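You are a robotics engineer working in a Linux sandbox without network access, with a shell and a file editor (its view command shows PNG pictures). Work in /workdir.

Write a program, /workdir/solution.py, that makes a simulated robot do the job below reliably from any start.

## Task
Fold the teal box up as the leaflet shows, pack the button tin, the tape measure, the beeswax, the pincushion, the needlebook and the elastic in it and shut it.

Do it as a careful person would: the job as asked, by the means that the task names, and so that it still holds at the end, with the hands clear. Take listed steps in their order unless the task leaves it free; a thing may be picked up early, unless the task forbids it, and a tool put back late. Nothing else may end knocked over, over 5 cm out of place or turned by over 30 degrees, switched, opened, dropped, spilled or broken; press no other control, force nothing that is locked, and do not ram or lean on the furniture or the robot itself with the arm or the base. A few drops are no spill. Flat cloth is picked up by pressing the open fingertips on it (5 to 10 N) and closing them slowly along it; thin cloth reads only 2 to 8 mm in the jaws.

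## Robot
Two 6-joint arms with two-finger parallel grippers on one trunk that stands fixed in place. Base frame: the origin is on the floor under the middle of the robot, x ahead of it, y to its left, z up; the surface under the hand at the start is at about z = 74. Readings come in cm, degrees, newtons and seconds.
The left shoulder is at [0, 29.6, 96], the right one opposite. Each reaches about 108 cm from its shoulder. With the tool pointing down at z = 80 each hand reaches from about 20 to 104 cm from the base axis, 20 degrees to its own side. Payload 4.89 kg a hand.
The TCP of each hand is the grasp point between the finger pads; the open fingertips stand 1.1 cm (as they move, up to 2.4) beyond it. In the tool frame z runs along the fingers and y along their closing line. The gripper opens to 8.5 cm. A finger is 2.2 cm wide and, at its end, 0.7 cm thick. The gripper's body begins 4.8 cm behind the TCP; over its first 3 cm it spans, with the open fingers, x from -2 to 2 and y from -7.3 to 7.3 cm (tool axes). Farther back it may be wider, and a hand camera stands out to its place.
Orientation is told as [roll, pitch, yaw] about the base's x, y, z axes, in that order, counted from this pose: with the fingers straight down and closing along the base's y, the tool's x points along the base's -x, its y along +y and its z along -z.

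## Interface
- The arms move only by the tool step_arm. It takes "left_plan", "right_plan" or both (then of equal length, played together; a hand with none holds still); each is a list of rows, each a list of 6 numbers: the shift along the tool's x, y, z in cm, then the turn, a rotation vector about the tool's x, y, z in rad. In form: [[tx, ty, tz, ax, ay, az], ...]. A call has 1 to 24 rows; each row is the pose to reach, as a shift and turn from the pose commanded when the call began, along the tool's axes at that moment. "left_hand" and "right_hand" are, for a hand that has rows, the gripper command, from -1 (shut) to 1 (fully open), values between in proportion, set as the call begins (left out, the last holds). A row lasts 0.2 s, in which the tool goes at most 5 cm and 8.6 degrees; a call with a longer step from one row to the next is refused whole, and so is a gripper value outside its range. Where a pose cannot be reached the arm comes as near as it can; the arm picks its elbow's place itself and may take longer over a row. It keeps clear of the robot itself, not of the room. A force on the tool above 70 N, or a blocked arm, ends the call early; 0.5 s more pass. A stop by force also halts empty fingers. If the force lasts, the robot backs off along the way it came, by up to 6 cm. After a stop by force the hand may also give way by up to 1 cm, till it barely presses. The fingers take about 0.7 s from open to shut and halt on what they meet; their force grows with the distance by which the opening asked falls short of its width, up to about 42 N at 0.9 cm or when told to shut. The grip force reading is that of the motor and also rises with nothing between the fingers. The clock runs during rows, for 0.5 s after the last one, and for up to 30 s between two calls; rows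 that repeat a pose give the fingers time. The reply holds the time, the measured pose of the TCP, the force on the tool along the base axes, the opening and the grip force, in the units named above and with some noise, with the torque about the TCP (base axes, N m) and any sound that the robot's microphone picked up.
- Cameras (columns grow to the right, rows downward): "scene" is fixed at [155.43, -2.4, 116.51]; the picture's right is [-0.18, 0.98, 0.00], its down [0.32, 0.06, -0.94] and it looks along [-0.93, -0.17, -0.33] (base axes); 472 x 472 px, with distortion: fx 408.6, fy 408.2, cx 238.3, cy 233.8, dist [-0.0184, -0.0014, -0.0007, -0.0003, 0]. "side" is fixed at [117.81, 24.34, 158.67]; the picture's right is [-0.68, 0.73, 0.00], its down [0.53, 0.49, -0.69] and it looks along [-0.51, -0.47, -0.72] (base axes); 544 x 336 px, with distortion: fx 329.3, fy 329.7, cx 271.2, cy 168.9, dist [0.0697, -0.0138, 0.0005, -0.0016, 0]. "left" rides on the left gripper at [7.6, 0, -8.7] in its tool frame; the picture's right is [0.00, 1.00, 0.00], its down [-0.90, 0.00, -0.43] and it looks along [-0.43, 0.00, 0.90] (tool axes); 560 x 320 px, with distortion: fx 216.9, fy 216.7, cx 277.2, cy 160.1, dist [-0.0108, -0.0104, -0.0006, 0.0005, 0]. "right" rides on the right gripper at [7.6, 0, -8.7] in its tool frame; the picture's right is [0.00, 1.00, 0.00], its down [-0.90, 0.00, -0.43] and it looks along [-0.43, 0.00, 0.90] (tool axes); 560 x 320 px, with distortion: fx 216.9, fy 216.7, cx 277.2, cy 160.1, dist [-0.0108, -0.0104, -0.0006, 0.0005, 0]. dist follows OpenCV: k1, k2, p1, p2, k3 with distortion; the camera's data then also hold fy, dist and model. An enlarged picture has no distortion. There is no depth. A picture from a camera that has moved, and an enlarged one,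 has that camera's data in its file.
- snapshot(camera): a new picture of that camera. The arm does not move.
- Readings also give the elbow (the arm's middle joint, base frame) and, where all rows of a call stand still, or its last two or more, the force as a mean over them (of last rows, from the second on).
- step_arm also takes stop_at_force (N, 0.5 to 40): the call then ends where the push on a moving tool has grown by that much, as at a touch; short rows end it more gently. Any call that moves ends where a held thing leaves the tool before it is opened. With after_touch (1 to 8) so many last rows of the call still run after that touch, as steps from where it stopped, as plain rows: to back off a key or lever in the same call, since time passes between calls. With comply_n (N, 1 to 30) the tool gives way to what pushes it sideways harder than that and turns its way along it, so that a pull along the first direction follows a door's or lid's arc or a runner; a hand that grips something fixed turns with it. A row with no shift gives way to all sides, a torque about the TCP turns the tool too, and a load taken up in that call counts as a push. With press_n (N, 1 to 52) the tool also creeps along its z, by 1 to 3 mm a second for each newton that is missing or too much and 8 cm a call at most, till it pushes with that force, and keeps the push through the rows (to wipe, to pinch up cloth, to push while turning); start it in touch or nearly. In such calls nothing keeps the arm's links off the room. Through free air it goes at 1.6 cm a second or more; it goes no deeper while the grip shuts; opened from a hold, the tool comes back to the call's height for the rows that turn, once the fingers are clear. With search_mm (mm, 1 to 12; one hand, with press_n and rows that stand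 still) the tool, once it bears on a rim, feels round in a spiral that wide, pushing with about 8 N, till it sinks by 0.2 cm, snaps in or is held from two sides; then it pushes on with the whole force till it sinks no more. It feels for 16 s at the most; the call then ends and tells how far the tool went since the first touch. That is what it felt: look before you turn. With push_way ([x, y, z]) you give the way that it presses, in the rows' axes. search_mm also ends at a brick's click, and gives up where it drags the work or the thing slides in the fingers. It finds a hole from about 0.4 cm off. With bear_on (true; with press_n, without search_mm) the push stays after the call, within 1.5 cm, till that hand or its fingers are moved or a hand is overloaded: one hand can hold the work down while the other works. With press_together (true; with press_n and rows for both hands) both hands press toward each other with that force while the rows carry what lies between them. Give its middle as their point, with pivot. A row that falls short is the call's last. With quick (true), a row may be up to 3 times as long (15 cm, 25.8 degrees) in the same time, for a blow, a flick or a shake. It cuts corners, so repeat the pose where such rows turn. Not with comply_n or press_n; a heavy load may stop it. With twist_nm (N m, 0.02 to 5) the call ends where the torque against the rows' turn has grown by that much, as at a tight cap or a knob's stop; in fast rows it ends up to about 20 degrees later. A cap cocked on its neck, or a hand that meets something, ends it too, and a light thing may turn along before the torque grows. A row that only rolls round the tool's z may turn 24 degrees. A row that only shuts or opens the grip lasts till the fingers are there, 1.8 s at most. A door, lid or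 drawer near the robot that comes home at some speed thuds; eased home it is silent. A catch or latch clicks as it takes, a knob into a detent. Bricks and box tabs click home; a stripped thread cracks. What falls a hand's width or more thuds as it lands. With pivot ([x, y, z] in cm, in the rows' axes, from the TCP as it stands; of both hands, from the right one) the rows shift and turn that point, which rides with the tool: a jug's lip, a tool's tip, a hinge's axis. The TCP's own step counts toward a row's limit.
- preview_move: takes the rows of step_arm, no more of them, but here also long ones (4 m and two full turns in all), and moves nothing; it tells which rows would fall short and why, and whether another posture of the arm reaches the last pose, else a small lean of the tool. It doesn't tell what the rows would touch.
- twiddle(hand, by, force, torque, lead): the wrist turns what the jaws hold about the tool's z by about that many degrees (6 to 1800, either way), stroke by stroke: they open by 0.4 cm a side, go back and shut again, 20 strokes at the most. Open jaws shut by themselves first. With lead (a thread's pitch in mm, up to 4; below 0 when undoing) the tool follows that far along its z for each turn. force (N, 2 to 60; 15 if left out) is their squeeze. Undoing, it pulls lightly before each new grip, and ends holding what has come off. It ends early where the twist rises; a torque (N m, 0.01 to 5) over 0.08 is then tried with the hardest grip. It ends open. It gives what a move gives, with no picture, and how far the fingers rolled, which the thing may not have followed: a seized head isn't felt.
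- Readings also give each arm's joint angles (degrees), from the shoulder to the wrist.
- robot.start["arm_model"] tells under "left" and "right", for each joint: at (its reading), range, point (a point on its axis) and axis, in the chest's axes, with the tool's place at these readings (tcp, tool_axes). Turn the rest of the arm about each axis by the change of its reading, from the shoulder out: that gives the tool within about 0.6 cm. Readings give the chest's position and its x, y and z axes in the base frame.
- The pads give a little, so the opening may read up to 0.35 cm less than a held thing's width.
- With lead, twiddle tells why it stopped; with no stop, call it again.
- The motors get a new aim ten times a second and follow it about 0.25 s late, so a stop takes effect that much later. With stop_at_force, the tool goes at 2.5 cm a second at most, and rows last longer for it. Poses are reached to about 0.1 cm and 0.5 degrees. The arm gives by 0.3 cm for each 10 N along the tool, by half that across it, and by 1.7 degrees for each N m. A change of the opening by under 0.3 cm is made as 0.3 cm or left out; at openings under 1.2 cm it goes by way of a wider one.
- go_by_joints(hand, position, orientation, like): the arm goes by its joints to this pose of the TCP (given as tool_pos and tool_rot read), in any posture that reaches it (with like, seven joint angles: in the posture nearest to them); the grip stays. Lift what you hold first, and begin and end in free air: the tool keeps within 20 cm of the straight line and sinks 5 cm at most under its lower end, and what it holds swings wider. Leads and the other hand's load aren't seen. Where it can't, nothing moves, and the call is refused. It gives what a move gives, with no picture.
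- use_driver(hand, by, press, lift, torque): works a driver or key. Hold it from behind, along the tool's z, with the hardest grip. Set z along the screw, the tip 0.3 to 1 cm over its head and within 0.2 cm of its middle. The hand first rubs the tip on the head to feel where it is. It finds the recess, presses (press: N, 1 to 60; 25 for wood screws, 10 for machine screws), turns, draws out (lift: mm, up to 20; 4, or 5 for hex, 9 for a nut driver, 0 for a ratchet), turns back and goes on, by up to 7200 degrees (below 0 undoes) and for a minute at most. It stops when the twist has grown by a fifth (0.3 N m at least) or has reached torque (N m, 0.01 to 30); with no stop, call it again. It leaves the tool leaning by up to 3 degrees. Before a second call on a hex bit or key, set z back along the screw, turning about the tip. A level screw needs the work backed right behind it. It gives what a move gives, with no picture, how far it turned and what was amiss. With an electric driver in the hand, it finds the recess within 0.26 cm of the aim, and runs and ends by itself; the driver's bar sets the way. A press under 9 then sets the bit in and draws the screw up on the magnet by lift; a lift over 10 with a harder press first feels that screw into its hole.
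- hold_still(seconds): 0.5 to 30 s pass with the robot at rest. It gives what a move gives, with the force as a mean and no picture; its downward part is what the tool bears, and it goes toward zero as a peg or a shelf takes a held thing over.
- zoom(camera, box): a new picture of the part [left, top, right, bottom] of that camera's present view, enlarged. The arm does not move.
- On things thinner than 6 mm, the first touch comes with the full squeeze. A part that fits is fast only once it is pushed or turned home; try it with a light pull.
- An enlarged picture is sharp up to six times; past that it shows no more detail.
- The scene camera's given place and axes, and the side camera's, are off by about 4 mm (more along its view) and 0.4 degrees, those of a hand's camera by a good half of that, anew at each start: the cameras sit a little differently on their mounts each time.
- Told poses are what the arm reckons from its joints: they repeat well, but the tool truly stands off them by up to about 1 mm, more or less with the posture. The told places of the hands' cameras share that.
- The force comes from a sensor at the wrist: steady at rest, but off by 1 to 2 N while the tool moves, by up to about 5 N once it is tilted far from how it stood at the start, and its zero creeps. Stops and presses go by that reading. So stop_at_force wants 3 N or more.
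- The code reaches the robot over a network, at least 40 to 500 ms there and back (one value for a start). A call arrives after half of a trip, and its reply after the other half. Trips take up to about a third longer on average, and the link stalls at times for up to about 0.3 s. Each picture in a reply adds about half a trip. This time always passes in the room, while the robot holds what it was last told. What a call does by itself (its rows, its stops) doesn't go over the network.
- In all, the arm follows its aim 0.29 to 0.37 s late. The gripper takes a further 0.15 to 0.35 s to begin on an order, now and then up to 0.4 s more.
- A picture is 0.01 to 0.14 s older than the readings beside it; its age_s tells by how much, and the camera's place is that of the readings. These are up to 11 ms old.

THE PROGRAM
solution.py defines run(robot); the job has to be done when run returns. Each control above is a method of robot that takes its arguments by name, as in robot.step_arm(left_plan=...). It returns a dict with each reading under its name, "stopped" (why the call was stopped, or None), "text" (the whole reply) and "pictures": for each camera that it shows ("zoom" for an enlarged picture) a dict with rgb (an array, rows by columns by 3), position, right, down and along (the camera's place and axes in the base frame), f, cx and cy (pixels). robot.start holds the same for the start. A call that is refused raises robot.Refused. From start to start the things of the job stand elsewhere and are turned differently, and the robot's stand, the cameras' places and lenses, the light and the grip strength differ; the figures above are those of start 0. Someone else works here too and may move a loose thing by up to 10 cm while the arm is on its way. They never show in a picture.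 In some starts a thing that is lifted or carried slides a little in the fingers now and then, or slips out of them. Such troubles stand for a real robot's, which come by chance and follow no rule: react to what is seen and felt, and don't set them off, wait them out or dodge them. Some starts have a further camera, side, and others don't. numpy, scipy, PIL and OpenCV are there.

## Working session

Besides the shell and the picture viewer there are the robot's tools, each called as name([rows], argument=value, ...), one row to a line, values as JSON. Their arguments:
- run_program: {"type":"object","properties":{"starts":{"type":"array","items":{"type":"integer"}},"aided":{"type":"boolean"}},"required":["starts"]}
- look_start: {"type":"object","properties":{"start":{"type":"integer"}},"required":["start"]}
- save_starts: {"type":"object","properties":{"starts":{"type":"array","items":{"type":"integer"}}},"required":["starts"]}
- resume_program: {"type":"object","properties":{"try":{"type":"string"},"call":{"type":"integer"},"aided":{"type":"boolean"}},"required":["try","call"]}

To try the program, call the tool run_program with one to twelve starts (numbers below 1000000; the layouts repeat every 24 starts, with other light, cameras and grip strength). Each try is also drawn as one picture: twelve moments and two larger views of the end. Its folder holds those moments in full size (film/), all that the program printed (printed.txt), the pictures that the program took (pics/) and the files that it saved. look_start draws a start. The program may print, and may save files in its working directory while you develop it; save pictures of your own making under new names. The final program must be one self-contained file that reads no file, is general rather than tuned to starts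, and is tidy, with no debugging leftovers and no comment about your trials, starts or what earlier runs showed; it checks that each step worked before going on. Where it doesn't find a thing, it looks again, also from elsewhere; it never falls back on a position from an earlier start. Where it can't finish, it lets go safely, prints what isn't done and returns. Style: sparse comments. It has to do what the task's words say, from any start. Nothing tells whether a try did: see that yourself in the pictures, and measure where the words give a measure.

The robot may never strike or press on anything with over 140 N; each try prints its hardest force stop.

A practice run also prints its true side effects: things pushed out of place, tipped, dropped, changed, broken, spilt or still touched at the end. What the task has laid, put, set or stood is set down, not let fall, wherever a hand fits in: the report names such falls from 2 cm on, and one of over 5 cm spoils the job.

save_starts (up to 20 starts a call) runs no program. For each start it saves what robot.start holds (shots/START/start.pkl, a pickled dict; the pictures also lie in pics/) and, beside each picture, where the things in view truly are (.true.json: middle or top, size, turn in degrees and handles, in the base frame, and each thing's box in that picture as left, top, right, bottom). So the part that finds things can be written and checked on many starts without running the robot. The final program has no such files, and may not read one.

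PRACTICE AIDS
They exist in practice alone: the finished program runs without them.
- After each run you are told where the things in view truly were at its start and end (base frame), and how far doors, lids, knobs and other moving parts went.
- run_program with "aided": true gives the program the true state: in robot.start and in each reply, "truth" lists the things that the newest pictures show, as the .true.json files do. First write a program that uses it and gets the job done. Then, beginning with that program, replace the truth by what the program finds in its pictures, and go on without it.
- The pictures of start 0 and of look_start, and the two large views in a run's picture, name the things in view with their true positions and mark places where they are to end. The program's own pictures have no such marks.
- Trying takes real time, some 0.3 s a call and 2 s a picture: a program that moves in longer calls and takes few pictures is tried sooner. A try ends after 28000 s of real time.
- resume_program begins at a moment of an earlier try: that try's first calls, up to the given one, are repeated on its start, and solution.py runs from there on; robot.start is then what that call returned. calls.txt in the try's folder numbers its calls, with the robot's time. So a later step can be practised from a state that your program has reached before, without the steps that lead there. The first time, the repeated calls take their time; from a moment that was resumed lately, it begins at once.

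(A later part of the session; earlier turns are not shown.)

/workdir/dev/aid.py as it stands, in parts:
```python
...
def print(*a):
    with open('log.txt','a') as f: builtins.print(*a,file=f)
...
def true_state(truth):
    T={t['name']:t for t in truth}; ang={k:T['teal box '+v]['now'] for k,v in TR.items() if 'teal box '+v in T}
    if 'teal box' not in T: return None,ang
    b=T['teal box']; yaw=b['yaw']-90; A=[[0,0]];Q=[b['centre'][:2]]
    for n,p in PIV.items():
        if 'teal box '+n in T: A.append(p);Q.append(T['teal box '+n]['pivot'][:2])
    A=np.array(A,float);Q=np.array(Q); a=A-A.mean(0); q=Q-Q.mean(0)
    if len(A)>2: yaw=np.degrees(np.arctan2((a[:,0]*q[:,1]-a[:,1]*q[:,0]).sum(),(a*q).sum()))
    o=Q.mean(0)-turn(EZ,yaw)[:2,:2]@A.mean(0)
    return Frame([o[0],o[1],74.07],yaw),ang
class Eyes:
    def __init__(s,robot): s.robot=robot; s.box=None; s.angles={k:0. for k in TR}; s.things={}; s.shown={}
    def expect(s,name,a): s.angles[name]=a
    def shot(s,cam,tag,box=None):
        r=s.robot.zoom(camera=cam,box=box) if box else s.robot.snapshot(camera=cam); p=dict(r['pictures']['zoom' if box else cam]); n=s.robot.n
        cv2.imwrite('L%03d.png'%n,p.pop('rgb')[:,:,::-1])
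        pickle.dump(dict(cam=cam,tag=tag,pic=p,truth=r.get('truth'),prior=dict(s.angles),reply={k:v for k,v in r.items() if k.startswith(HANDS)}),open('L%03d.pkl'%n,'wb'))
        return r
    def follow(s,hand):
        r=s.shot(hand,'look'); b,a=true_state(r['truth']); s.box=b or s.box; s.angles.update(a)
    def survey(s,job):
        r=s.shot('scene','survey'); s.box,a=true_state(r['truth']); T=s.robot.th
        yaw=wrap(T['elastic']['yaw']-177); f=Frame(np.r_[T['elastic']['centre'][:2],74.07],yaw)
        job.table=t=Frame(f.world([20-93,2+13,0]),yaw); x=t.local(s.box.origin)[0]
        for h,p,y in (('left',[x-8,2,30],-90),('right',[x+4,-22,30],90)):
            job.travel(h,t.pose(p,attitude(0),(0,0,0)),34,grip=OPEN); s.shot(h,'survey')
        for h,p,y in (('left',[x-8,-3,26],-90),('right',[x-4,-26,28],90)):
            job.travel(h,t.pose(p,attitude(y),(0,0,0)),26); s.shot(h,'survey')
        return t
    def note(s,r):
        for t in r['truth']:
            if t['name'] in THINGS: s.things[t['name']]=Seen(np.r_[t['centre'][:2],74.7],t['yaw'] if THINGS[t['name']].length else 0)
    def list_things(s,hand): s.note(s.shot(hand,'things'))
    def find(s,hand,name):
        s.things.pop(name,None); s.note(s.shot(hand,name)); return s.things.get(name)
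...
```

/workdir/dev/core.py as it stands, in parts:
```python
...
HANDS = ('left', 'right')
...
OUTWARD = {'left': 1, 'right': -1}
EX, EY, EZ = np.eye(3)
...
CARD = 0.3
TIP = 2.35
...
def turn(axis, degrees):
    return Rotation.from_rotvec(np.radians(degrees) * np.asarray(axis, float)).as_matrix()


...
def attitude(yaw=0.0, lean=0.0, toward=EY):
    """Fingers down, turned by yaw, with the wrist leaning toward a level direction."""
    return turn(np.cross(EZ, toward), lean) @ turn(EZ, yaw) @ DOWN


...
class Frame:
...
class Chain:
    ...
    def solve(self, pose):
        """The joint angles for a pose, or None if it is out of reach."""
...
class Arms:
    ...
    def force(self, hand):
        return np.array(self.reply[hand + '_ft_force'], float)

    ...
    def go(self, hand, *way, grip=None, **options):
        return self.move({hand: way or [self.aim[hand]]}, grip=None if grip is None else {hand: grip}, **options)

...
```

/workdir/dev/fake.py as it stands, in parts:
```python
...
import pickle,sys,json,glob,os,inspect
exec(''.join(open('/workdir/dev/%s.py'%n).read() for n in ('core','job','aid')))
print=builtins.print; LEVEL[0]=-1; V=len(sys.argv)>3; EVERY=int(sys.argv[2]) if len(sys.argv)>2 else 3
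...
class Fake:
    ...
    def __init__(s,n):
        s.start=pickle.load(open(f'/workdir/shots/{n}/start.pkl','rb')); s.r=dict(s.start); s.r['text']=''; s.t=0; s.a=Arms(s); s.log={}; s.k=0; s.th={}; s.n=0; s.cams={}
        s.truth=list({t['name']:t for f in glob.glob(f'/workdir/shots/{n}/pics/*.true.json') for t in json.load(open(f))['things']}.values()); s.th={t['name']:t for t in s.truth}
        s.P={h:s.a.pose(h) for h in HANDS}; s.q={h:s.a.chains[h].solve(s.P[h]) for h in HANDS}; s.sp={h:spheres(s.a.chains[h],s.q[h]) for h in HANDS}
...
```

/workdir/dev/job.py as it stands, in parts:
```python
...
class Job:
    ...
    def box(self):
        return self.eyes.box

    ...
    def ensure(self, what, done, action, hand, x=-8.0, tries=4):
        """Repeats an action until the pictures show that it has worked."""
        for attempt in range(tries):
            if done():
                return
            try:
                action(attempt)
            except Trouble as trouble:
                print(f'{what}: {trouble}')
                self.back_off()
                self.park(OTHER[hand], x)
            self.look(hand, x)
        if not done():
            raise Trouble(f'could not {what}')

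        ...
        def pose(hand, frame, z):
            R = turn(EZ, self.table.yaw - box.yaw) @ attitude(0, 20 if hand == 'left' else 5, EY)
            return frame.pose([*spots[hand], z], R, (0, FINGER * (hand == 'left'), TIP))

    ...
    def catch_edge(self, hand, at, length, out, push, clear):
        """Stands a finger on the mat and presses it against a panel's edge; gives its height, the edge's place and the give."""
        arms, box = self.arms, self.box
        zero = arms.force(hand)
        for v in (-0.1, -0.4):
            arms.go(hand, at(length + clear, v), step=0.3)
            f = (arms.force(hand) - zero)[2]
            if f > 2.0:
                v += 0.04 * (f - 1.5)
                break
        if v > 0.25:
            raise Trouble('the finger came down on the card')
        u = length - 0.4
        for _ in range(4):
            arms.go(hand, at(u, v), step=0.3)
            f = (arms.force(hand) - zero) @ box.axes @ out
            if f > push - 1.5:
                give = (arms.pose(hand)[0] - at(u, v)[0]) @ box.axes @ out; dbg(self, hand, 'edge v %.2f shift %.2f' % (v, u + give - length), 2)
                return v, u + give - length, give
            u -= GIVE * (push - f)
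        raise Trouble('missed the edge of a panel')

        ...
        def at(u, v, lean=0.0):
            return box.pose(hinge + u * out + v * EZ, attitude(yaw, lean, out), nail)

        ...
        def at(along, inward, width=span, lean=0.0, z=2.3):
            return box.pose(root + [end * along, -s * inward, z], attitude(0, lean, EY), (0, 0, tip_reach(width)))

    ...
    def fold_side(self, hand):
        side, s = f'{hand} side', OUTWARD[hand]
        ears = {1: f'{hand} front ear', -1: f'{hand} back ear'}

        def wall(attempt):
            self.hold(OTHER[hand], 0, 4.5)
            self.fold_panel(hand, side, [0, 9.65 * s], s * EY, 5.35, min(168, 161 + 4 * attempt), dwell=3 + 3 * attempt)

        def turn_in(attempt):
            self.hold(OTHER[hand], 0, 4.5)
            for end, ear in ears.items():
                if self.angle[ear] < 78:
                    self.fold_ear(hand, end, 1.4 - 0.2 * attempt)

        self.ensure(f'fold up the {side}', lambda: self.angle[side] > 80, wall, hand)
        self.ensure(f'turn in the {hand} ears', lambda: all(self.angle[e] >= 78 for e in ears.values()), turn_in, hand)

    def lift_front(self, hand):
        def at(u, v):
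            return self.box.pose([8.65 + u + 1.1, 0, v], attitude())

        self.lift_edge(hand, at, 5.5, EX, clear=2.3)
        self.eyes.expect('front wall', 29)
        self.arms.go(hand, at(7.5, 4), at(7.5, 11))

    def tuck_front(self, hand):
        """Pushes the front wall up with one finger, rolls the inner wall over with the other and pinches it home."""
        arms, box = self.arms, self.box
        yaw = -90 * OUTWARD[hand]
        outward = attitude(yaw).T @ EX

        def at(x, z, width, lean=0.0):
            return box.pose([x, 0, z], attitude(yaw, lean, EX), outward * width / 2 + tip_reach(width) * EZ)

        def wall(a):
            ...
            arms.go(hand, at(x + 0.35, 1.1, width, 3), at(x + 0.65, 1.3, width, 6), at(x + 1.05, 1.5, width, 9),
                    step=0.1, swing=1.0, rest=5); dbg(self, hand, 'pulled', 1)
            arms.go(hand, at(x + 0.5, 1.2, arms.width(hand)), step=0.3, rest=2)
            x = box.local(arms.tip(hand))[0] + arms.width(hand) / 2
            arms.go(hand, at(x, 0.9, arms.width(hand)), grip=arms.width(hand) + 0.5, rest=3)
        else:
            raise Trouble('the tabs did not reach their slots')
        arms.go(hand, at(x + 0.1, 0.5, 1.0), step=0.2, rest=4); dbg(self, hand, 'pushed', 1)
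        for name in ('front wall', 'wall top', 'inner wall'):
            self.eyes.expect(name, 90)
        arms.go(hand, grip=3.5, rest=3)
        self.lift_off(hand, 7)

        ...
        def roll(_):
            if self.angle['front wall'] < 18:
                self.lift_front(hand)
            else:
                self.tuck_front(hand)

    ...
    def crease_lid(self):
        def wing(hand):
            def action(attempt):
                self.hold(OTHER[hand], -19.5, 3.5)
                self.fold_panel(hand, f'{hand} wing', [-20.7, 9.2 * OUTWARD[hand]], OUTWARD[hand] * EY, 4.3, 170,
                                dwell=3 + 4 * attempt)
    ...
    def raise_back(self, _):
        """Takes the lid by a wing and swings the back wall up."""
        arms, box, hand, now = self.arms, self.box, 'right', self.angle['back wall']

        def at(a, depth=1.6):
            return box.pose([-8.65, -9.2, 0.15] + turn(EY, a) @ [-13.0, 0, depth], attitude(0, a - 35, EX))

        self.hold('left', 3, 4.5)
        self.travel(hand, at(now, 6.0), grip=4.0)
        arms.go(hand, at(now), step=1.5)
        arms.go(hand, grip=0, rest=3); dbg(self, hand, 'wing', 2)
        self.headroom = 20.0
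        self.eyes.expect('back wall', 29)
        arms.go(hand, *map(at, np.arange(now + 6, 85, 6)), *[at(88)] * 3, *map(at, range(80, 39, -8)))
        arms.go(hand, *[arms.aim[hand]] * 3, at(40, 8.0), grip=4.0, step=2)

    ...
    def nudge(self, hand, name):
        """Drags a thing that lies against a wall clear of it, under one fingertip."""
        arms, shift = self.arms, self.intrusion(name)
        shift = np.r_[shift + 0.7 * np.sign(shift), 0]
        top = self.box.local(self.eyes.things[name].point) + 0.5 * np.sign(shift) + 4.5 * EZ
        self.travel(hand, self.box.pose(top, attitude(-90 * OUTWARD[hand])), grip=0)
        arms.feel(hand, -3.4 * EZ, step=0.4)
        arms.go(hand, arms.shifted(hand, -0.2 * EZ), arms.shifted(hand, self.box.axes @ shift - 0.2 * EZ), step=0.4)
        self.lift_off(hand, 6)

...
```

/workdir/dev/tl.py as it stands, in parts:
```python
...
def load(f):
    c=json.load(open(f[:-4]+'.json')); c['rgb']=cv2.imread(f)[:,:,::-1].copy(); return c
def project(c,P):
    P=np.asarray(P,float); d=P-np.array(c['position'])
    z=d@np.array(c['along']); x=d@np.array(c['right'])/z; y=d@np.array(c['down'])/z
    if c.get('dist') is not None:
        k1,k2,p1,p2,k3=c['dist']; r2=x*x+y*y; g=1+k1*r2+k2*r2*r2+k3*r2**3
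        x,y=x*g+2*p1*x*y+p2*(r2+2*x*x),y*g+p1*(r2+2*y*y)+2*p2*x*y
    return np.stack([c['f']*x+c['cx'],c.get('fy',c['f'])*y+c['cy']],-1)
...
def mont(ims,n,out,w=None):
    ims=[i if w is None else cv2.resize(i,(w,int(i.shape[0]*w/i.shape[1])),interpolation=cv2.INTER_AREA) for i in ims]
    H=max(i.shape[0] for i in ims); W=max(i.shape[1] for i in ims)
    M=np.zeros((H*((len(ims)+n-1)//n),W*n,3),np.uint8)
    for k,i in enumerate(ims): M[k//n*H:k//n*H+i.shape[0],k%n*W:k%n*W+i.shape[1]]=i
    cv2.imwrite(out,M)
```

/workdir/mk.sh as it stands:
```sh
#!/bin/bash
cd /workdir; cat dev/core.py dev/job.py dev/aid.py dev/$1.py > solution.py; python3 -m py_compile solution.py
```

```bash
cd /workdir
python3 - <<'P'
s=open('dev/job.py').read()
def rep(a,b):
    global s
    assert a in s,a
    s=s.replace(a,b)
rep("""            arms.go(hand, at(length + clear, v), step=0.3)
            f = (arms.force(hand) - zero)[2]
            if f > 2.0:
                v += 0.04 * (f - 1.5)
                break
        if v > 0.25:""","""            # Tilted, so that only one of the two fingertips meets the mat.
            p, R = at(length + clear, v)
            Q = R @ turn(EX, 4)
            arms.go(hand, (p + TIP * (R - Q)[:, 2], Q), step=0.3)
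            f = (arms.force(hand) - zero)[2]
            if f > 2.0:
                v += 0.03 * f + 0.02
                break
        if v > 0.27:""")
rep("""            arms.go(hand, at(u, v), step=0.3)
            f = (arms.force(hand) - zero) @ box.axes @ out""","""            arms.go(hand, *[(arms.aim[hand][0] + 0.3 * EZ, Q), at(length + clear - 0.2, v)] * first, at(u, v), step=0.3)
            f = (arms.force(hand) - zero) @ box.axes @ out""")
rep("""        for _ in range(4):
            arms.go(hand, *[(arms.aim""","""        for first in (True, False, False, False):
            arms.go(hand, *[(arms.aim""")
rep("self.box.pose(top, attitude(-90 * OUTWARD[hand]))","self.box.pose(top, attitude(-90 * OUTWARD[hand], 8, -EX))")
open('dev/job.py','w').write(s)
P
cat > dev/col.py <<'P'
import sys,os; sys.path.insert(0,'/workdir/dev')
from tl import *
from scipy.spatial.transform import Rotation
def rot(a): a=np.radians(a); return np.array([[np.cos(a),-np.sin(a),0],[np.sin(a),np.cos(a),0],[0,0,1]])
rows=[]
for n in sorted(int(x) for x in os.listdir('shots')):
    T={t['name']:t for f in glob.glob(f'shots/{n}/pics/*.true.json') for t in json.load(open(f))['things']}
    s=pickle.load(open(f'shots/{n}/start.pkl','rb')); b=T['teal box']; e=T['elastic']; Rm=rot(e['yaw']-177); om=np.r_[e['centre'][:2],74.07]+Rm@[-73,15,0]
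    for cam,c in s['pictures'].items():
        def col(P):
            uv=project(c,P); h,w=c['rgb'].shape[:2]; ok=(uv[:,0]>2)&(uv[:,0]<w-2)&(uv[:,1]>2)&(uv[:,1]<h-2)
            v=c['rgb'][uv[ok,1].round().astype(int),uv[ok,0].round().astype(int)].astype(float); v=v[v[:,1]>1.12*v[:,0]+3]
            return np.median(v,0) if len(v)>30 else np.full(3,np.nan)
        g=np.random.rand(600,3)
        teal=col(np.r_[b['centre'][:2],74.37]+(g*[40,16,0]-[28,8,0])@rot(b['yaw']-90).T)
        P=om+(g*[64,38,0]+[2,-39.5,0])@Rm.T; L=(P-np.r_[b['centre'][:2],0])@rot(b['yaw']-90); P=P[(abs(L[:,1])>17)|(L[:,0]>23)|(L[:,0]<-37)]
        mat=col(P); rows.append([n,['scene','side','left','right'].index(cam),*teal,*mat])
R=np.array(rows); np.set_printoptions(precision=2,suppress=True,linewidth=200)
for k in range(4):
    r=R[R[:,1]==k]; f=lambda v:np.nanpercentile(v,[0,10,50,90,100])
    print(k,len(r),np.isfinite(r[:,2]).sum(),np.isfinite(r[:,5]).sum(),'teal lnB/G',f(np.log(r[:,4]/r[:,3])),'lnG/R',f(np.log(r[:,3]/r[:,2])),'G',f(r[:,3]))
    print('        mat lnB/G',f(np.log(r[:,7]/r[:,6])),'lnG/R',f(np.log(r[:,6]/r[:,5])),'G',f(r[:,6]),'diff',f(np.log(r[:,4]/r[:,3])-np.log(r[:,7]/r[:,6])))
P
python3 dev/col.py 2>/dev/null
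```

```text
0 44 44 44 teal lnB/G [-0.09 -0.07 -0.03  0.    0.06] lnG/R [0.56 0.62 0.67 0.72 0.75] G [ 92.  106.3 118.  148.1 157. ]
        mat lnB/G [-0.3  -0.27 -0.22 -0.18 -0.13] lnG/R [0.33 0.39 0.44 0.49 0.52] G [ 80.   92.  105.  125.4 139. ] diff [0.18 0.18 0.2  0.2  0.22]
1 44 44 44 teal lnB/G [-0.09 -0.08 -0.02  0.03  0.08] lnG/R [0.59 0.63 0.68 0.74 0.76] G [ 80.   106.   120.25 141.   155.5 ]
        mat lnB/G [-0.3  -0.28 -0.22 -0.17 -0.12] lnG/R [0.33 0.4  0.45 0.52 0.54] G [ 65.   88.3 103.5 119.7 137. ] diff [0.18 0.19 0.2  0.21 0.22]
2 44 44 44 teal lnB/G [-0.1  -0.09 -0.02  0.03  0.1 ] lnG/R [0.59 0.64 0.69 0.76 0.83] G [ 89.   115.9  131.75 153.2  183.  ]
        mat lnB/G [-0.31 -0.28 -0.22 -0.15 -0.08] lnG/R [0.35 0.39 0.45 0.5  0.57] G [ 82.   107.65 121.   143.5  166.  ] diff [0.18 0.18 0.19 0.21 0.22]
3 44 44 43 teal lnB/G [-0.09 -0.07 -0.03  0.02  0.07] lnG/R [0.58 0.62 0.69 0.73 0.77] G [100.  104.6 127.  145.7 152. ]
        mat lnB/G [-0.28 -0.26 -0.22 -0.16 -0.1 ] lnG/R [0.31 0.34 0.41 0.47 0.49] G [ 89.   96.  115.5 134.8 161.5] diff [0.11 0.17 0.19 0.2  0.2 ]
```

```bash
cd /workdir && grep -h '"model"' shots/*/pics/000_*.json | sed 's/.*"model": *"\([a-z_]*\)".*/\1/' | sort | uniq -c | head; python3 - <<'P'
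import json,glob,numpy as np
for c in ('scene','side','left','right'):
    J=[json.load(open(f)) for f in glob.glob(f'shots/*/pics/000_{c}.json')]
    print(c,{j.get('model') for j in J},np.percentile([j['f'] for j in J],[0,50,100]),np.array([j.get('dist') or [0]*5 for j in J]).min(0),np.array([j.get('dist') or [0]*5 for j in J]).max(0))
P
cat > dev/eyes.py <<'P'


# Pictures

MAT_TINT = np.array([0.40, -0.20])
TEAL_TINT = np.array([0.63, -0.02])


def ramp(value, low, high):
    return np.clip((value - low) / (high - low), 0, 1)


class Picture:
    """A picture freed of distortion and colour cast, with the places that show teal card, green mat or the robot."""

    def __init__(self, shot):
        self.lens = np.array([[shot['f'], 0, shot['cx']], [0, shot.get('fy', shot['f']), shot['cy']], [0, 0, 1]])
        self.told = np.array(shot['position'], float), np.array([shot[k] for k in ('right', 'down', 'along')], float)
        self.position, self.axes = self.told
        rgb = np.float32(shot['rgb'])
        size = rgb.shape[1::-1]
        dist = np.zeros(5) if shot.get('dist') is None else np.array(shot['dist'], float)
        grid = cv2.initUndistortRectifyMap(self.lens, dist, None, self.lens, size, cv2.CV_32FC1)
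        rgb = cv2.remap(cv2.GaussianBlur(rgb, (0, 0), 0.6), *grid, cv2.INTER_LINEAR, borderMode=cv2.BORDER_REPLICATE)
        self.log = np.log(rgb + 5)
        tint = np.diff(self.log, axis=2)
        some, cast = tint[::4, ::4].reshape(-1, 2), np.zeros(2)
        for _ in range(5):
            off = np.stack([some - MAT_TINT, some - TEAL_TINT]) - cast
            close = np.linalg.norm(off, axis=2) < 0.14
            cast += np.median(off[close], axis=0) if close.sum() > 100 else 0
        self.tint = tint - cast
        green, blue = self.tint.transpose(2, 0, 1)
        self.teal = np.float32(ramp(green + blue, 0.28, 0.52) * ramp(green, 0.2, 0.4) * ramp(blue, 0.35, 0.2))
        self.mat = np.float32(ramp(green, 0.12, 0.28) * ramp(blue, 0.02, -0.08) * (1 - self.teal))
        grey = (np.abs(green - 0.03) < 0.16) & (blue > -0.11) | (green > 0.1) & (green < 0.35) & (blue > 0.06)
        grey = cv2.morphologyEx(np.uint8(grey), cv2.MORPH_OPEN, np.ones((5, 5)))
        self.clear = np.float32(1 - cv2.dilate(grey, np.ones((7, 7))))
P
cat > dev/vl.py <<'P'
import sys,os,time; sys.path.insert(0,'/workdir/dev')
exec(''.join(open('/workdir/dev/%s.py'%n).read() for n in ('core','job','aid')).replace('class Eyes','class TEyes')+open('/workdir/dev/eyes.py').read())
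print=builtins.print
import glob,json,tl
def L(f):
    d=pickle.load(open(f[:-4]+'.pkl','rb')); d['pic']['rgb']=cv2.imread(f[:-4]+'.png')[:,:,::-1].copy(); return d
P
python3 - <<'P'
exec(open('/workdir/dev/vl.py').read())
ims=[]
for f in ['044_start0/L052','044_start3/L077','044_start22/L120','044_start7/L158','044_start8/L296']:
    d=L('runs/'+f+'.png'); p=Picture(d['pic']); ims+=[d['pic']['rgb'][:,:,::-1],np.uint8(np.dstack([p.teal*255,p.mat*120+p.teal*200,(1-p.clear)*200]))]
tl.mont([i[:,100:460] for i in ims],4,'dev/a.png',450)
P
```

```text
    176 radial
scene {'radial'} [385.2  431.15 619.1 ] [-0.0184 -0.0014 -0.0007 -0.0003  0.    ] [-0.0184 -0.0014 -0.0007 -0.0003  0.    ]
side {'radial'} [284.6  444.25 444.7 ] [ 0.0697 -0.0138  0.0005 -0.0016  0.    ] [ 0.0697 -0.0138  0.0005 -0.0016  0.    ]
left {'radial'} [216.9 216.9 216.9] [-0.0108 -0.0104 -0.0006  0.0005  0.    ] [-0.0108 -0.0104 -0.0006  0.0005  0.    ]
right {'radial'} [216.9 216.9 216.9] [-0.0108 -0.0104 -0.0006  0.0005  0.    ] [-0.0108 -0.0104 -0.0006  0.0005  0.    ]
```

View /workdir/dev/a.png

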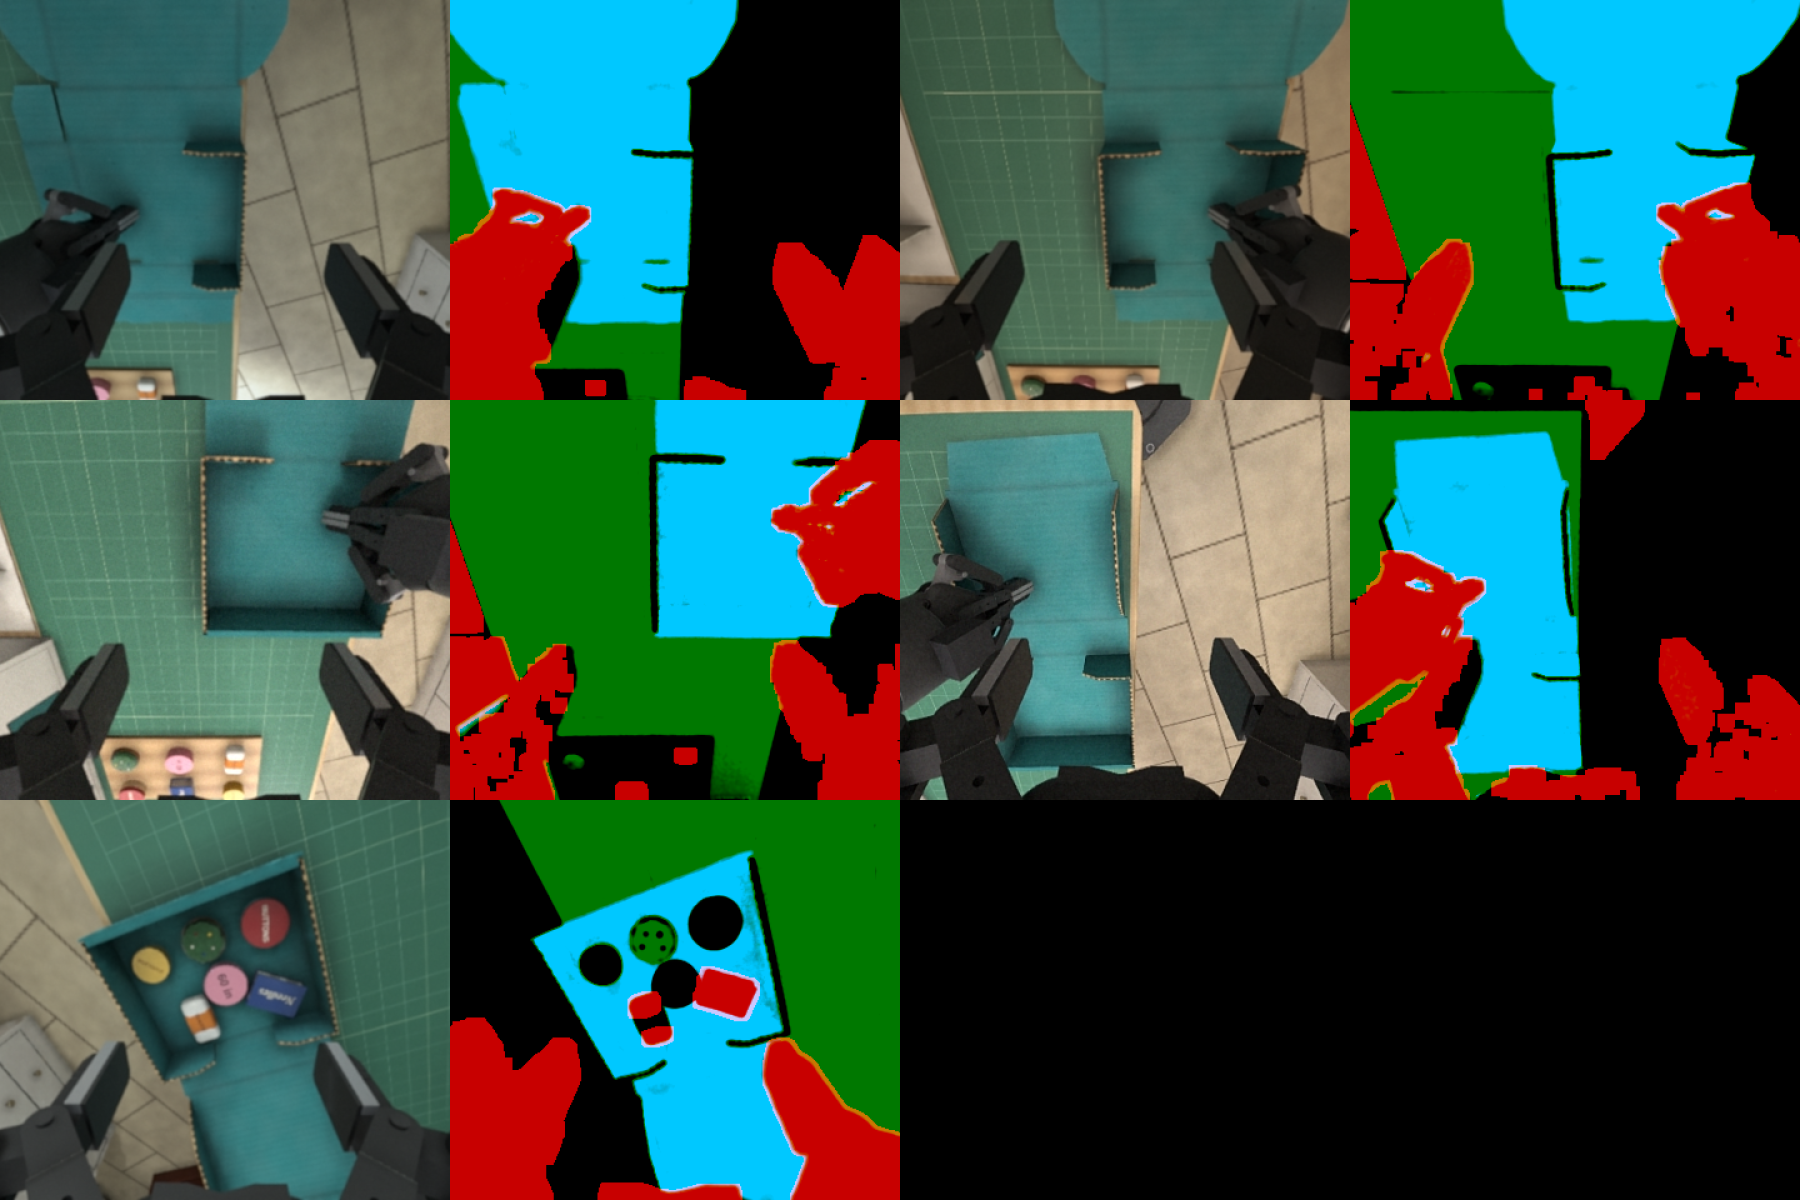

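```bash
cd /workdir && cat > dev/eyes.py <<'P'


# The box's shape

Panel = namedtuple('Panel', 'parent hinge out outline')


def mirrored(half):
    return half + [(x, -y) for x, y in reversed(half)]


def cut_blank():
    """The panels as they lie flat, each after the one that it hangs on."""
    panels = {
        'floor': Panel(None, (0, 0), EX, mirrored([(8.65, 9.65), (-8.65, 9.65)])),
        'front wall': Panel('floor', (8.65, 0), EX, mirrored([(14.0, 9.65), (8.65, 9.65)])),
        'wall top': Panel('front wall', (14.0, 0), EX, mirrored([(14.65, 9.65), (14.0, 9.65)])),
        'inner wall': Panel('wall top', (14.65, 0), EX, mirrored([(19.75, 9.1), (14.65, 9.35)])),
        'back wall': Panel('floor', (-8.65, 0), -EX, mirrored([(-8.65, 9.65), (-13.95, 9.65)])),
        'lid': Panel('back wall', (-13.95, 0), -EX, mirrored([(-13.95, 9.2), (-30.25, 9.2)])),
        'flap': Panel('lid', (-30.25, 0), -EX, mirrored([(-30.25, 8.7), (-34.6, 7.5)])),
    }
    ear = np.array([(8.33, 9.9), (14.3, 9.9), (14.3, 13.8), (12.3, 14.8), (8.33, 14.8)])
    wing = np.array([(-14.5, 9.2), (-14.75, 10.2), (-15.45, 11.3), (-16.55, 12.3), (-17.95, 13.1), (-19.35, 13.5),
                     (-27.6, 13.5), (-29.3, 9.2)])
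    for hand, s in OUTWARD.items():
        side = f'{hand} side'
        panels[side] = Panel('floor', (0, 9.65 * s), s * EY, [(8.33, 9.65 * s), (8.33, 15 * s), (-8.33, 15 * s), (-8.33, 9.65 * s)])
        panels[f'{hand} front ear'] = Panel(side, (8.33, 0), EX, ear * [1, s])
        panels[f'{hand} back ear'] = Panel(side, (-8.33, 0), -EX, ear * [-1, s])
        panels[f'{hand} wing'] = Panel('lid', (0, 9.2 * s), s * EY, wing * [1, s])
    return panels


class Blank:
    """The card as flat panels whose rims are cut into short strips."""

    def __init__(self):
        self.panels = cut_blank()
        self.folds = list(self.panels)[1:]
        self.outlines = [cv2.convexHull(np.float32(p.outline))[:, 0] for p in self.panels.values()]
        self.bounds, strips = [], []
        for i, outline in enumerate(self.outlines):
            along = np.roll(outline, -1, 0) - outline
            outward = along[:, ::-1] * [1, -1] / np.linalg.norm(along, axis=1)[:, None]
            self.bounds.append((outward, (outward * outline).sum(1)))
            for corner, step, normal in zip(outline, along, outward):
                ends = corner + np.linspace(0, 1, int(np.linalg.norm(step) / 1.2) + 2)[:, None] * step
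                strips += [(i, *a, *b, *normal) for a, b in zip(ends, ends[1:])]
        strips = np.array(strips)
        self.owner, self.normals = strips[:, 0].astype(int), np.c_[strips[:, 5:], 0 * strips[:, 0]]
        self.strips = np.array([np.c_[strips[:, k:k + 2], np.full(len(strips), z)]
                                for k, z in ((1, 0), (3, 0), (3, CARD), (1, CARD))]).transpose(1, 0, 2)
        beyond = (self.strips.mean(1) + 0.1 * self.normals)[:, :2]
        self.cut = ~np.any([(beyond @ n.T < d).all(1) for n, d in self.bounds], axis=0)

    def place(self, state):
        """Each panel's turn and shift, for a state that begins with x, y, z, yaw and the folds' angles."""
        placed = {'floor': (turn(EZ, state[3]), state[:3])}
        turns = Rotation.from_rotvec([np.radians(a) * np.array([self.panels[n].out[1], -self.panels[n].out[0], 0])
                                      for n, a in zip(self.folds, state[4:])]).as_matrix()
        for name, Q in zip(self.folds, turns):
            (R, t), hinge = placed[self.panels[name].parent], np.r_[self.panels[name].hinge, CARD / 2]
            placed[name] = R @ Q, t + R @ (hinge - Q @ hinge)
        return [np.array(part) for part in zip(*placed.values())]

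    def rims(self, R, t):
        return self.strips @ R[self.owner].transpose(0, 2, 1) + t[self.owner, None]

    def visible(self, R, t, points, owners, eye):
        seen = np.ones(len(points), bool)
        for i, (normals, limits) in enumerate(self.bounds):
            p, e = (points - t[i]) @ R[i] - CARD / 2 * EZ, (eye - t[i]) @ R[i] - CARD / 2 * EZ
            across = np.flatnonzero((p[:, 2] * e[2] < 0) & (owners != i))
            hits = p[across] + (e - p[across]) * (p[across, 2] / (p[across, 2] - e[2]))[:, None]
            seen[across[(hits[:, :2] @ normals.T < limits).all(1)]] = False
        return seen

    def draw(self, state, picture, scale=1):
        """Where the picture would be teal: the panels' faces, less their cut edges."""
        R, t = self.place(state)
        rims = self.rims(R, t)
        pixels = np.int32(np.round(((picture.project(rims) + 0.5) * scale - 0.5) * 16))
        image = np.zeros(np.multiply(picture.teal.shape, scale), np.uint8)
        for i in range(len(R)):
            cv2.fillConvexPoly(image, cv2.convexHull(pixels[self.owner == i].reshape(-1, 2)), 1, shift=4)
        middles, normals = rims.mean(1), (R[self.owner] @ self.normals[:, :, None])[:, :, 0]
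        shown = np.flatnonzero(self.cut & (((picture.position - middles) * normals).sum(1) > 0))
        for i in shown[self.visible(R, t, middles[shown], self.owner[shown], picture.position)]:
            cv2.fillConvexPoly(image, pixels[i], 0, shift=4)
        return image


# Pictures

MAT_TINT = np.array([0.40, -0.20])
TEAL_TINT = np.array([0.63, -0.02])
GRID = 0.5


def ramp(value, low, high):
    return np.clip((value - low) / (high - low), 0, 1)


def sample(image, pixels):
    pixels = np.float32(pixels)
    return cv2.remap(image, pixels[..., 0], pixels[..., 1], cv2.INTER_LINEAR)


class Picture:
    """A picture freed of distortion and colour cast, with maps of the teal card, the green mat and the robot."""

    def __init__(self, shot, camera):
        self.camera = camera
        self.lens = np.array([[shot['f'], 0, shot['cx']], [0, shot.get('fy', shot['f']), shot['cy']], [0, 0, 1]])
        self.told = np.array(shot['position'], float), np.array([shot[k] for k in ('right', 'down', 'along')], float)
        self.position, self.axes = self.told
        dist = np.zeros(5) if shot.get('dist') is None else np.array(shot['dist'], float)
        grid = cv2.initUndistortRectifyMap(self.lens, dist, None, self.lens, shot['rgb'].shape[1::-1], cv2.CV_32FC1)
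        rgb = cv2.remap(cv2.GaussianBlur(np.float32(shot['rgb']), (0, 0), 0.6), *grid, cv2.INTER_LINEAR,
                        borderMode=cv2.BORDER_REPLICATE) + 5
        tint = np.diff(np.log(rgb), axis=2)
        some, cast = tint[::4, ::4].reshape(-1, 2), np.zeros(2)
        for _ in range(5):
            off = np.stack([some - MAT_TINT, some - TEAL_TINT]) - cast
            close = np.linalg.norm(off, axis=2) < 0.14
            cast += np.median(off[close], axis=0) if close.sum() > 100 else 0
        self.tint = np.float32(tint - cast)
        green, blue = self.tint.transpose(2, 0, 1)
        self.teal = ramp(green + blue, 0.28, 0.52) * ramp(green, 0.2, 0.4) * ramp(blue, 0.35, 0.2)
        self.mat = ramp(green, 0.12, 0.28) * ramp(blue, 0.02, -0.08) * (1 - self.teal)
        coloured = self.teal + self.mat > 0.5
        self.light = rgb[..., 1] / np.percentile(rgb[coloured, 1] if coloured.any() else rgb, 70)
        self.contrast = np.float32(rgb[..., 2] - 1.5 * np.exp(cast.sum()) * rgb[..., 0])
        robot = ~coloured & ((self.light < 0.55) & (green > -0.25) | (green > -0.13) & (blue > -0.11))
        robot = cv2.dilate(cv2.morphologyEx(np.uint8(robot), cv2.MORPH_OPEN, np.ones((6, 6))), np.ones((7, 7)))
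        self.clear = np.float32(1 - robot)
        self.gain = (2 * self.teal - 1) * self.clear

    def mount(self, error):
        """Corrects the camera's place (cm) and turn (degrees), in its own axes."""
        self.position = self.told[0] + error[:3] @ self.told[1]
        self.axes = turn(error[3:], 1) @ self.told[1]

    def project(self, points):
        p = (points - self.position) @ self.axes.T @ self.lens.T
        return np.clip(p[..., :2] / np.maximum(p[..., 2:], 0.5), -3000, 3000)


def from_above(pictures, maps, centre, reach, grid=GRID):
    """The pictures' maps laid on the level square round `centre`, rows along x; nought where none of them looks."""
    steps = np.arange(-reach, reach + grid / 2, grid)
    points = centre + np.stack([*np.meshgrid(steps, steps, indexing='ij'), np.zeros((len(steps),) * 2)], -1)
    total, weight = 0, 1e-6
    for picture, image in zip(pictures, maps):
        pixels = picture.project(points)
        sharp = (picture.lens[0, 0] / np.linalg.norm(points - picture.position, axis=2)) ** 2
        total, weight = total + sharp * sample(image * picture.clear, pixels), weight + sharp * sample(picture.clear, pixels)
    return np.float32(total / weight)


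def match(view, centre, shapes, yaws, grid=GRID, rim=0):
    """Finds the frame in which the shapes cover most of a view from above; gives it and the share that fits."""
    n = int(np.linalg.norm(np.vstack(shapes), axis=1).max() / grid) + rim + 2
    view, best = np.pad(view, n), (-np.inf,)
    for yaw in yaws:
        template = np.zeros((2 * n + 1,) * 2, np.uint8)
        for shape in shapes:
            corners = (np.asarray(shape) @ turn(EZ, yaw)[:2, :2].T / grid + n)[:, ::-1]
            cv2.fillConvexPoly(template, np.int32(corners * 16), 255, cv2.LINE_AA, 4)
        template = np.float32(template) / 255
        area = template.sum()
        if rim:
            template += template - cv2.dilate(template, cv2.getStructuringElement(cv2.MORPH_ELLIPSE, (2 * rim + 1,) * 2))
        _, score, _, (j, i) = cv2.minMaxLoc(cv2.matchTemplate(view, template, cv2.TM_CCORR))
        best = max(best, (score / area, yaw, i, j))
    score, yaw, *cell = best
    return Frame(centre + np.r_[np.add(cell, n) - (len(view) - 1) / 2, 0] * grid, yaw), score


class Eyes:
    """Keeps track of the box and the things. The state holds the box's pose, its folds and the hand cameras' errors."""

    def __init__(self, robot):
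        self.robot, self.blank = robot, Blank()
        self.state = np.zeros(4 + len(self.blank.folds) + 12)
        self.before = self.state.copy()
        self.things = {}

    @property
    def box(self):
        return Frame(self.state[:3], self.state[3])

    @box.setter
    def box(self, frame):
        self.state[:4] = *frame.origin, frame.yaw

    @property
    def angles(self):
        return dict(zip(self.blank.folds, self.state[4:]))

    def expect(self, fold, angle):
        self.state[4 + self.blank.folds.index(fold)] = angle

    def mounted(self, picture, state):
        if picture.camera in HANDS:
            picture.mount(state[-12:].reshape(2, 6)[HANDS.index(picture.camera)])
        return picture

    def shot(self, camera):
        return self.mounted(Picture(self.robot.snapshot(camera=camera)['pictures'][camera], camera), self.state)

    def score(self, state, picture):
        return float(np.vdot(self.blank.draw(state, picture), picture.gain))

    def edges(self, state, picture, reach):
        """Pairs points on the rims with the nearest borders of teal; gives the points, the borders and their normals."""
        blank = self.blank
        R, t = blank.place(state)
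        ends = blank.rims(R, t).reshape(-1, 2, 2, 3).reshape(-1, 2, 3)
        a, b = picture.project(ends).transpose(1, 0, 2)
        pixels, length = (a + b) / 2, np.linalg.norm(b - a, axis=1)
        normals = (b - a)[:, ::-1] * [1, -1] / (length[:, None] + 1e-9)
        drawn = np.float32(blank.draw(state, picture, 3))
        inside, outside = sample(drawn, (pixels + np.array([-0.7, 0.7])[:, None, None] * normals) * 3 + 1)
        normals *= np.sign(inside - outside)[:, None]
        steps = np.arange(-reach - 3, reach + 3.1, 0.5)
        lines = pixels[:, None] + steps[:, None] * normals[:, None]
        teal, fall = sample(picture.teal, lines), np.maximum(0, -np.gradient(sample(picture.contrast, lines), axis=1))
        crossing = (teal[:, :-1] > 0.5) & (teal[:, 1:] <= 0.5) & (np.abs(steps[:-1]) <= reach)
        nearest = np.argmax(crossing / (1 + np.abs(steps[:-1] + 0.5)), axis=1)
        fall = fall ** 2 * (np.abs(steps - steps[nearest, None] - 0.75) < 2.3) + 1e-9
        borders = pixels + (fall @ steps / fall.sum(1))[:, None] * normals
        clear = sample(picture.clear, np.stack([borders - 2 * normals, borders + 2 * normals])).min(0) > 0.99
        good = (np.abs(inside - outside) > 0.6) & crossing.any(1) & clear & (length > 2)
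        good &= blank.visible(R, t, ends.mean(1), blank.owner.repeat(2), picture.position)
        return np.flatnonzero(good), borders[good], normals[good]

    def refine(self, state, pictures, prior, spread, reaches=(8, 4, 2, 2)):
        """Fits the state to the borders of teal. `spread` tells how far each entry may be expected off its prior."""
        free = np.flatnonzero(spread)

        def misses(state, pairs):
            middles = self.blank.rims(*self.blank.place(state)).reshape(-1, 2, 3).mean(1)
            return np.hstack([((self.mounted(p, state).project(middles[i]) - borders) * normals).sum(1)
                              for p, (i, borders, normals) in zip(pictures, pairs)])

        for reach in reaches:
            pairs = [self.edges(state, self.mounted(p, state), reach) for p in pictures]
            miss = misses(state, pairs)
            slopes = np.array([misses(state + 0.01 * step, pairs) - miss for step in np.eye(len(state))[free]]).T / 0.01
            change, stiffness = np.zeros(len(free)), spread[free] ** -2.0
            for _ in range(6):
                weighted = slopes.T / (1 + ((miss + slopes @ change) / (0.3 * reach)) ** 2)
                change = np.linalg.solve(weighted @ slopes + np.diag(stiffness), stiffness * (prior - state)[free] - weighted @ miss)
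            state = state.copy()
            state[free] += change
        self.last = pairs, miss
        return state

    def spread(self, place=0.0, height=0.0, folds=0.0, cameras=0.0):
        return np.r_[place, place, height, 3 * place, [folds] * len(self.blank.folds), [cameras] * 12]
P
cat > dev/t1.py <<'P'
exec(open('/workdir/dev/vl.py').read())
for run in sorted(glob.glob('runs/04[04]_start*')):
    D=[L(f) for f in sorted(glob.glob(run+'/L*.png'))[1:5]]
    e=Eyes(None); tb,_=true_state(D[0]['truth']); e.box=Frame(tb.origin+[.5,-.4,-.2],tb.yaw+1)
    pics=[Picture(d['pic'],d['cam']) for d in D]; t0=time.time()
    out=[]
    for zs in (1.0,0):
        if zs==0: e.state[2]=74.07
        s=e.refine(e.state,pics,e.state,e.spread(3,zs,0,0.25)); out.append(np.r_[s[:3]-tb.origin,s[3]-tb.yaw])
    print(run[5:],*out,s[-12:],len(e.last[1]),'%.2f %.1fs'%(np.median(abs(e.last[1])),time.time()-t0))
    np.save(run+'/mount.npy',s[-12:])
    acc=globals().setdefault('acc',{})
    k=0
    for p,(i,b,n) in zip(pics,e.last[0]):
        mid=e.blank.rims(*e.blank.place(s)).reshape(-1,2,3).mean(1)[i]; m=-((p.project(mid)-b)*n).sum(1)
        nn=e.blank.normals[i//2]@turn(EZ,s[3]).T; g=((p.project(mid+nn*.1)-p.project(mid))*n).sum(1)*10
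        for j,v,gg in zip(i,m,g):
            if gg>2: acc.setdefault((list(e.blank.panels)[e.blank.owner[j//2]],*e.blank.normals[j//2][:2].round(1)),[]).append(v/gg)
for k,v in sorted(acc.items()):
    if abs(np.median(v))>0.04: print(k[0],np.array(k[1:]),len(v),'%.2f'%np.median(v),end=' | ')
P
python3 dev/t1.py
```

```text
040_start0 [-0.15  0.09  0.48 -0.58] [-0.14  0.08  0.   -0.55] [-0.12  0.1   0.74 -0.03  0.09 -0.15  0.11 -0.04  0.32  0.21  0.33  0.03] 437 0.35 0.3s
040_start1 [ 0.03 -0.07 -0.02 -0.16] [ 0.03 -0.07  0.   -0.18] [ 0.19  0.35  0.14 -0.1  -0.06 -0.26  0.23 -0.18 -0.08  0.01 -0.03 -0.  ] 554 0.35 0.3s
040_start14 [-0.1  -0.05  0.26 -0.05] [-0.09 -0.05  0.   -0.06] [ 0.38  0.06  0.12  0.09  0.03  0.11 -0.02  0.24  0.59 -0.07  0.17 -0.08] 618 0.33 0.2s
044_start0 [-0.15  0.09  0.48 -0.58] [-0.14  0.08  0.   -0.55] [-0.12  0.1   0.74 -0.03  0.09 -0.15  0.11 -0.04  0.32  0.21  0.33  0.03] 437 0.35 0.2s
044_start14 [-0.09 -0.03  0.26 -0.06] [-0.09 -0.04  0.   -0.05] [ 0.39  0.06  0.11  0.07  0.02  0.14 -0.02  0.25  0.63 -0.1   0.17 -0.14] 619 0.33 0.3s
044_start22 [0.01 0.   0.36 0.01] [ 0.02 -0.    0.    0.01] [ 0.07  0.03  0.34 -0.03 -0.11 -0.24  0.11  0.2   0.55 -0.01 -0.09 -0.24] 648 0.32 0.3s
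044_start3 [-0.03  0.06  0.37  0.21] [-0.03  0.05  0.    0.19] [ 0.1   0.21  0.53  0.1  -0.04  0.17  0.22 -0.03  0.35  0.13  0.14  0.25] 577 0.31 0.3s
044_start7 [-0.04 -0.06 -0.14 -0.05] [-0.04 -0.05  0.   -0.03] [ 0.1   0.15 -0.36  0.08 -0.03 -0.1   0.18 -0.16  0.07  0.33  0.1   0.08] 644 0.33 0.3s
044_start8 [-0.11 -0.09 -0.1  -0.48] [-0.11 -0.09  0.   -0.49] [ 0.22  0.05 -0.27  0.18  0.2   0.07  0.12  0.07  0.13  0.06  0.25  0.04] 636 0.36 0.2s
back wall [ 0. -1.] 5 -0.06 | back wall [0. 1.] 6 -0.09 | flap [-1. -0.] 175 0.08 | flap [-0.3 -1. ] 76 0.09 | flap [-0.3  1. ] 57 0.06 | front wall [0. 1.] 5 -0.06 | inner wall [ 0. -1.] 229 0.04 | inner wall [ 1. -0.] 461 0.08 | left back ear [-1. -0.] 180 -0.05 | left back ear [ 0. -1.] 6 -0.23 | left front ear [ 0. -1.] 6 -0.31 | left wing [-0.9  0.4] 47 0.22 | left wing [0. 1.] 182 0.17 | left wing [0.5 0.9] 51 -0.17 | left wing [0.7 0.7] 79 -0.09 | left wing [0.8 0.5] 88 -0.07 | left wing [1.  0.2] 47 -0.06 | lid [-1. -0.] 1 0.21 | lid [ 0. -1.] 29 0.24 | lid [0. 1.] 35 0.22 | right back ear [0. 1.] 4 -0.08 | right front ear [ 1. -0.] 122 0.06 | right wing [-0.9 -0.4] 32 0.26 | right wing [ 0. -1.] 97 0.22 | right wing [ 0.5 -0.9] 67 -0.12 | right wing [ 0.7 -0.7] 76 -0.10 | right wing [ 0.8 -0.5] 89 -0.06 | right wing [ 1.  -0.2] 40 -0.05 | wall top [ 0. -1.] 45 -0.24 | wall top [0. 1.] 36 -0.26 | 
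```

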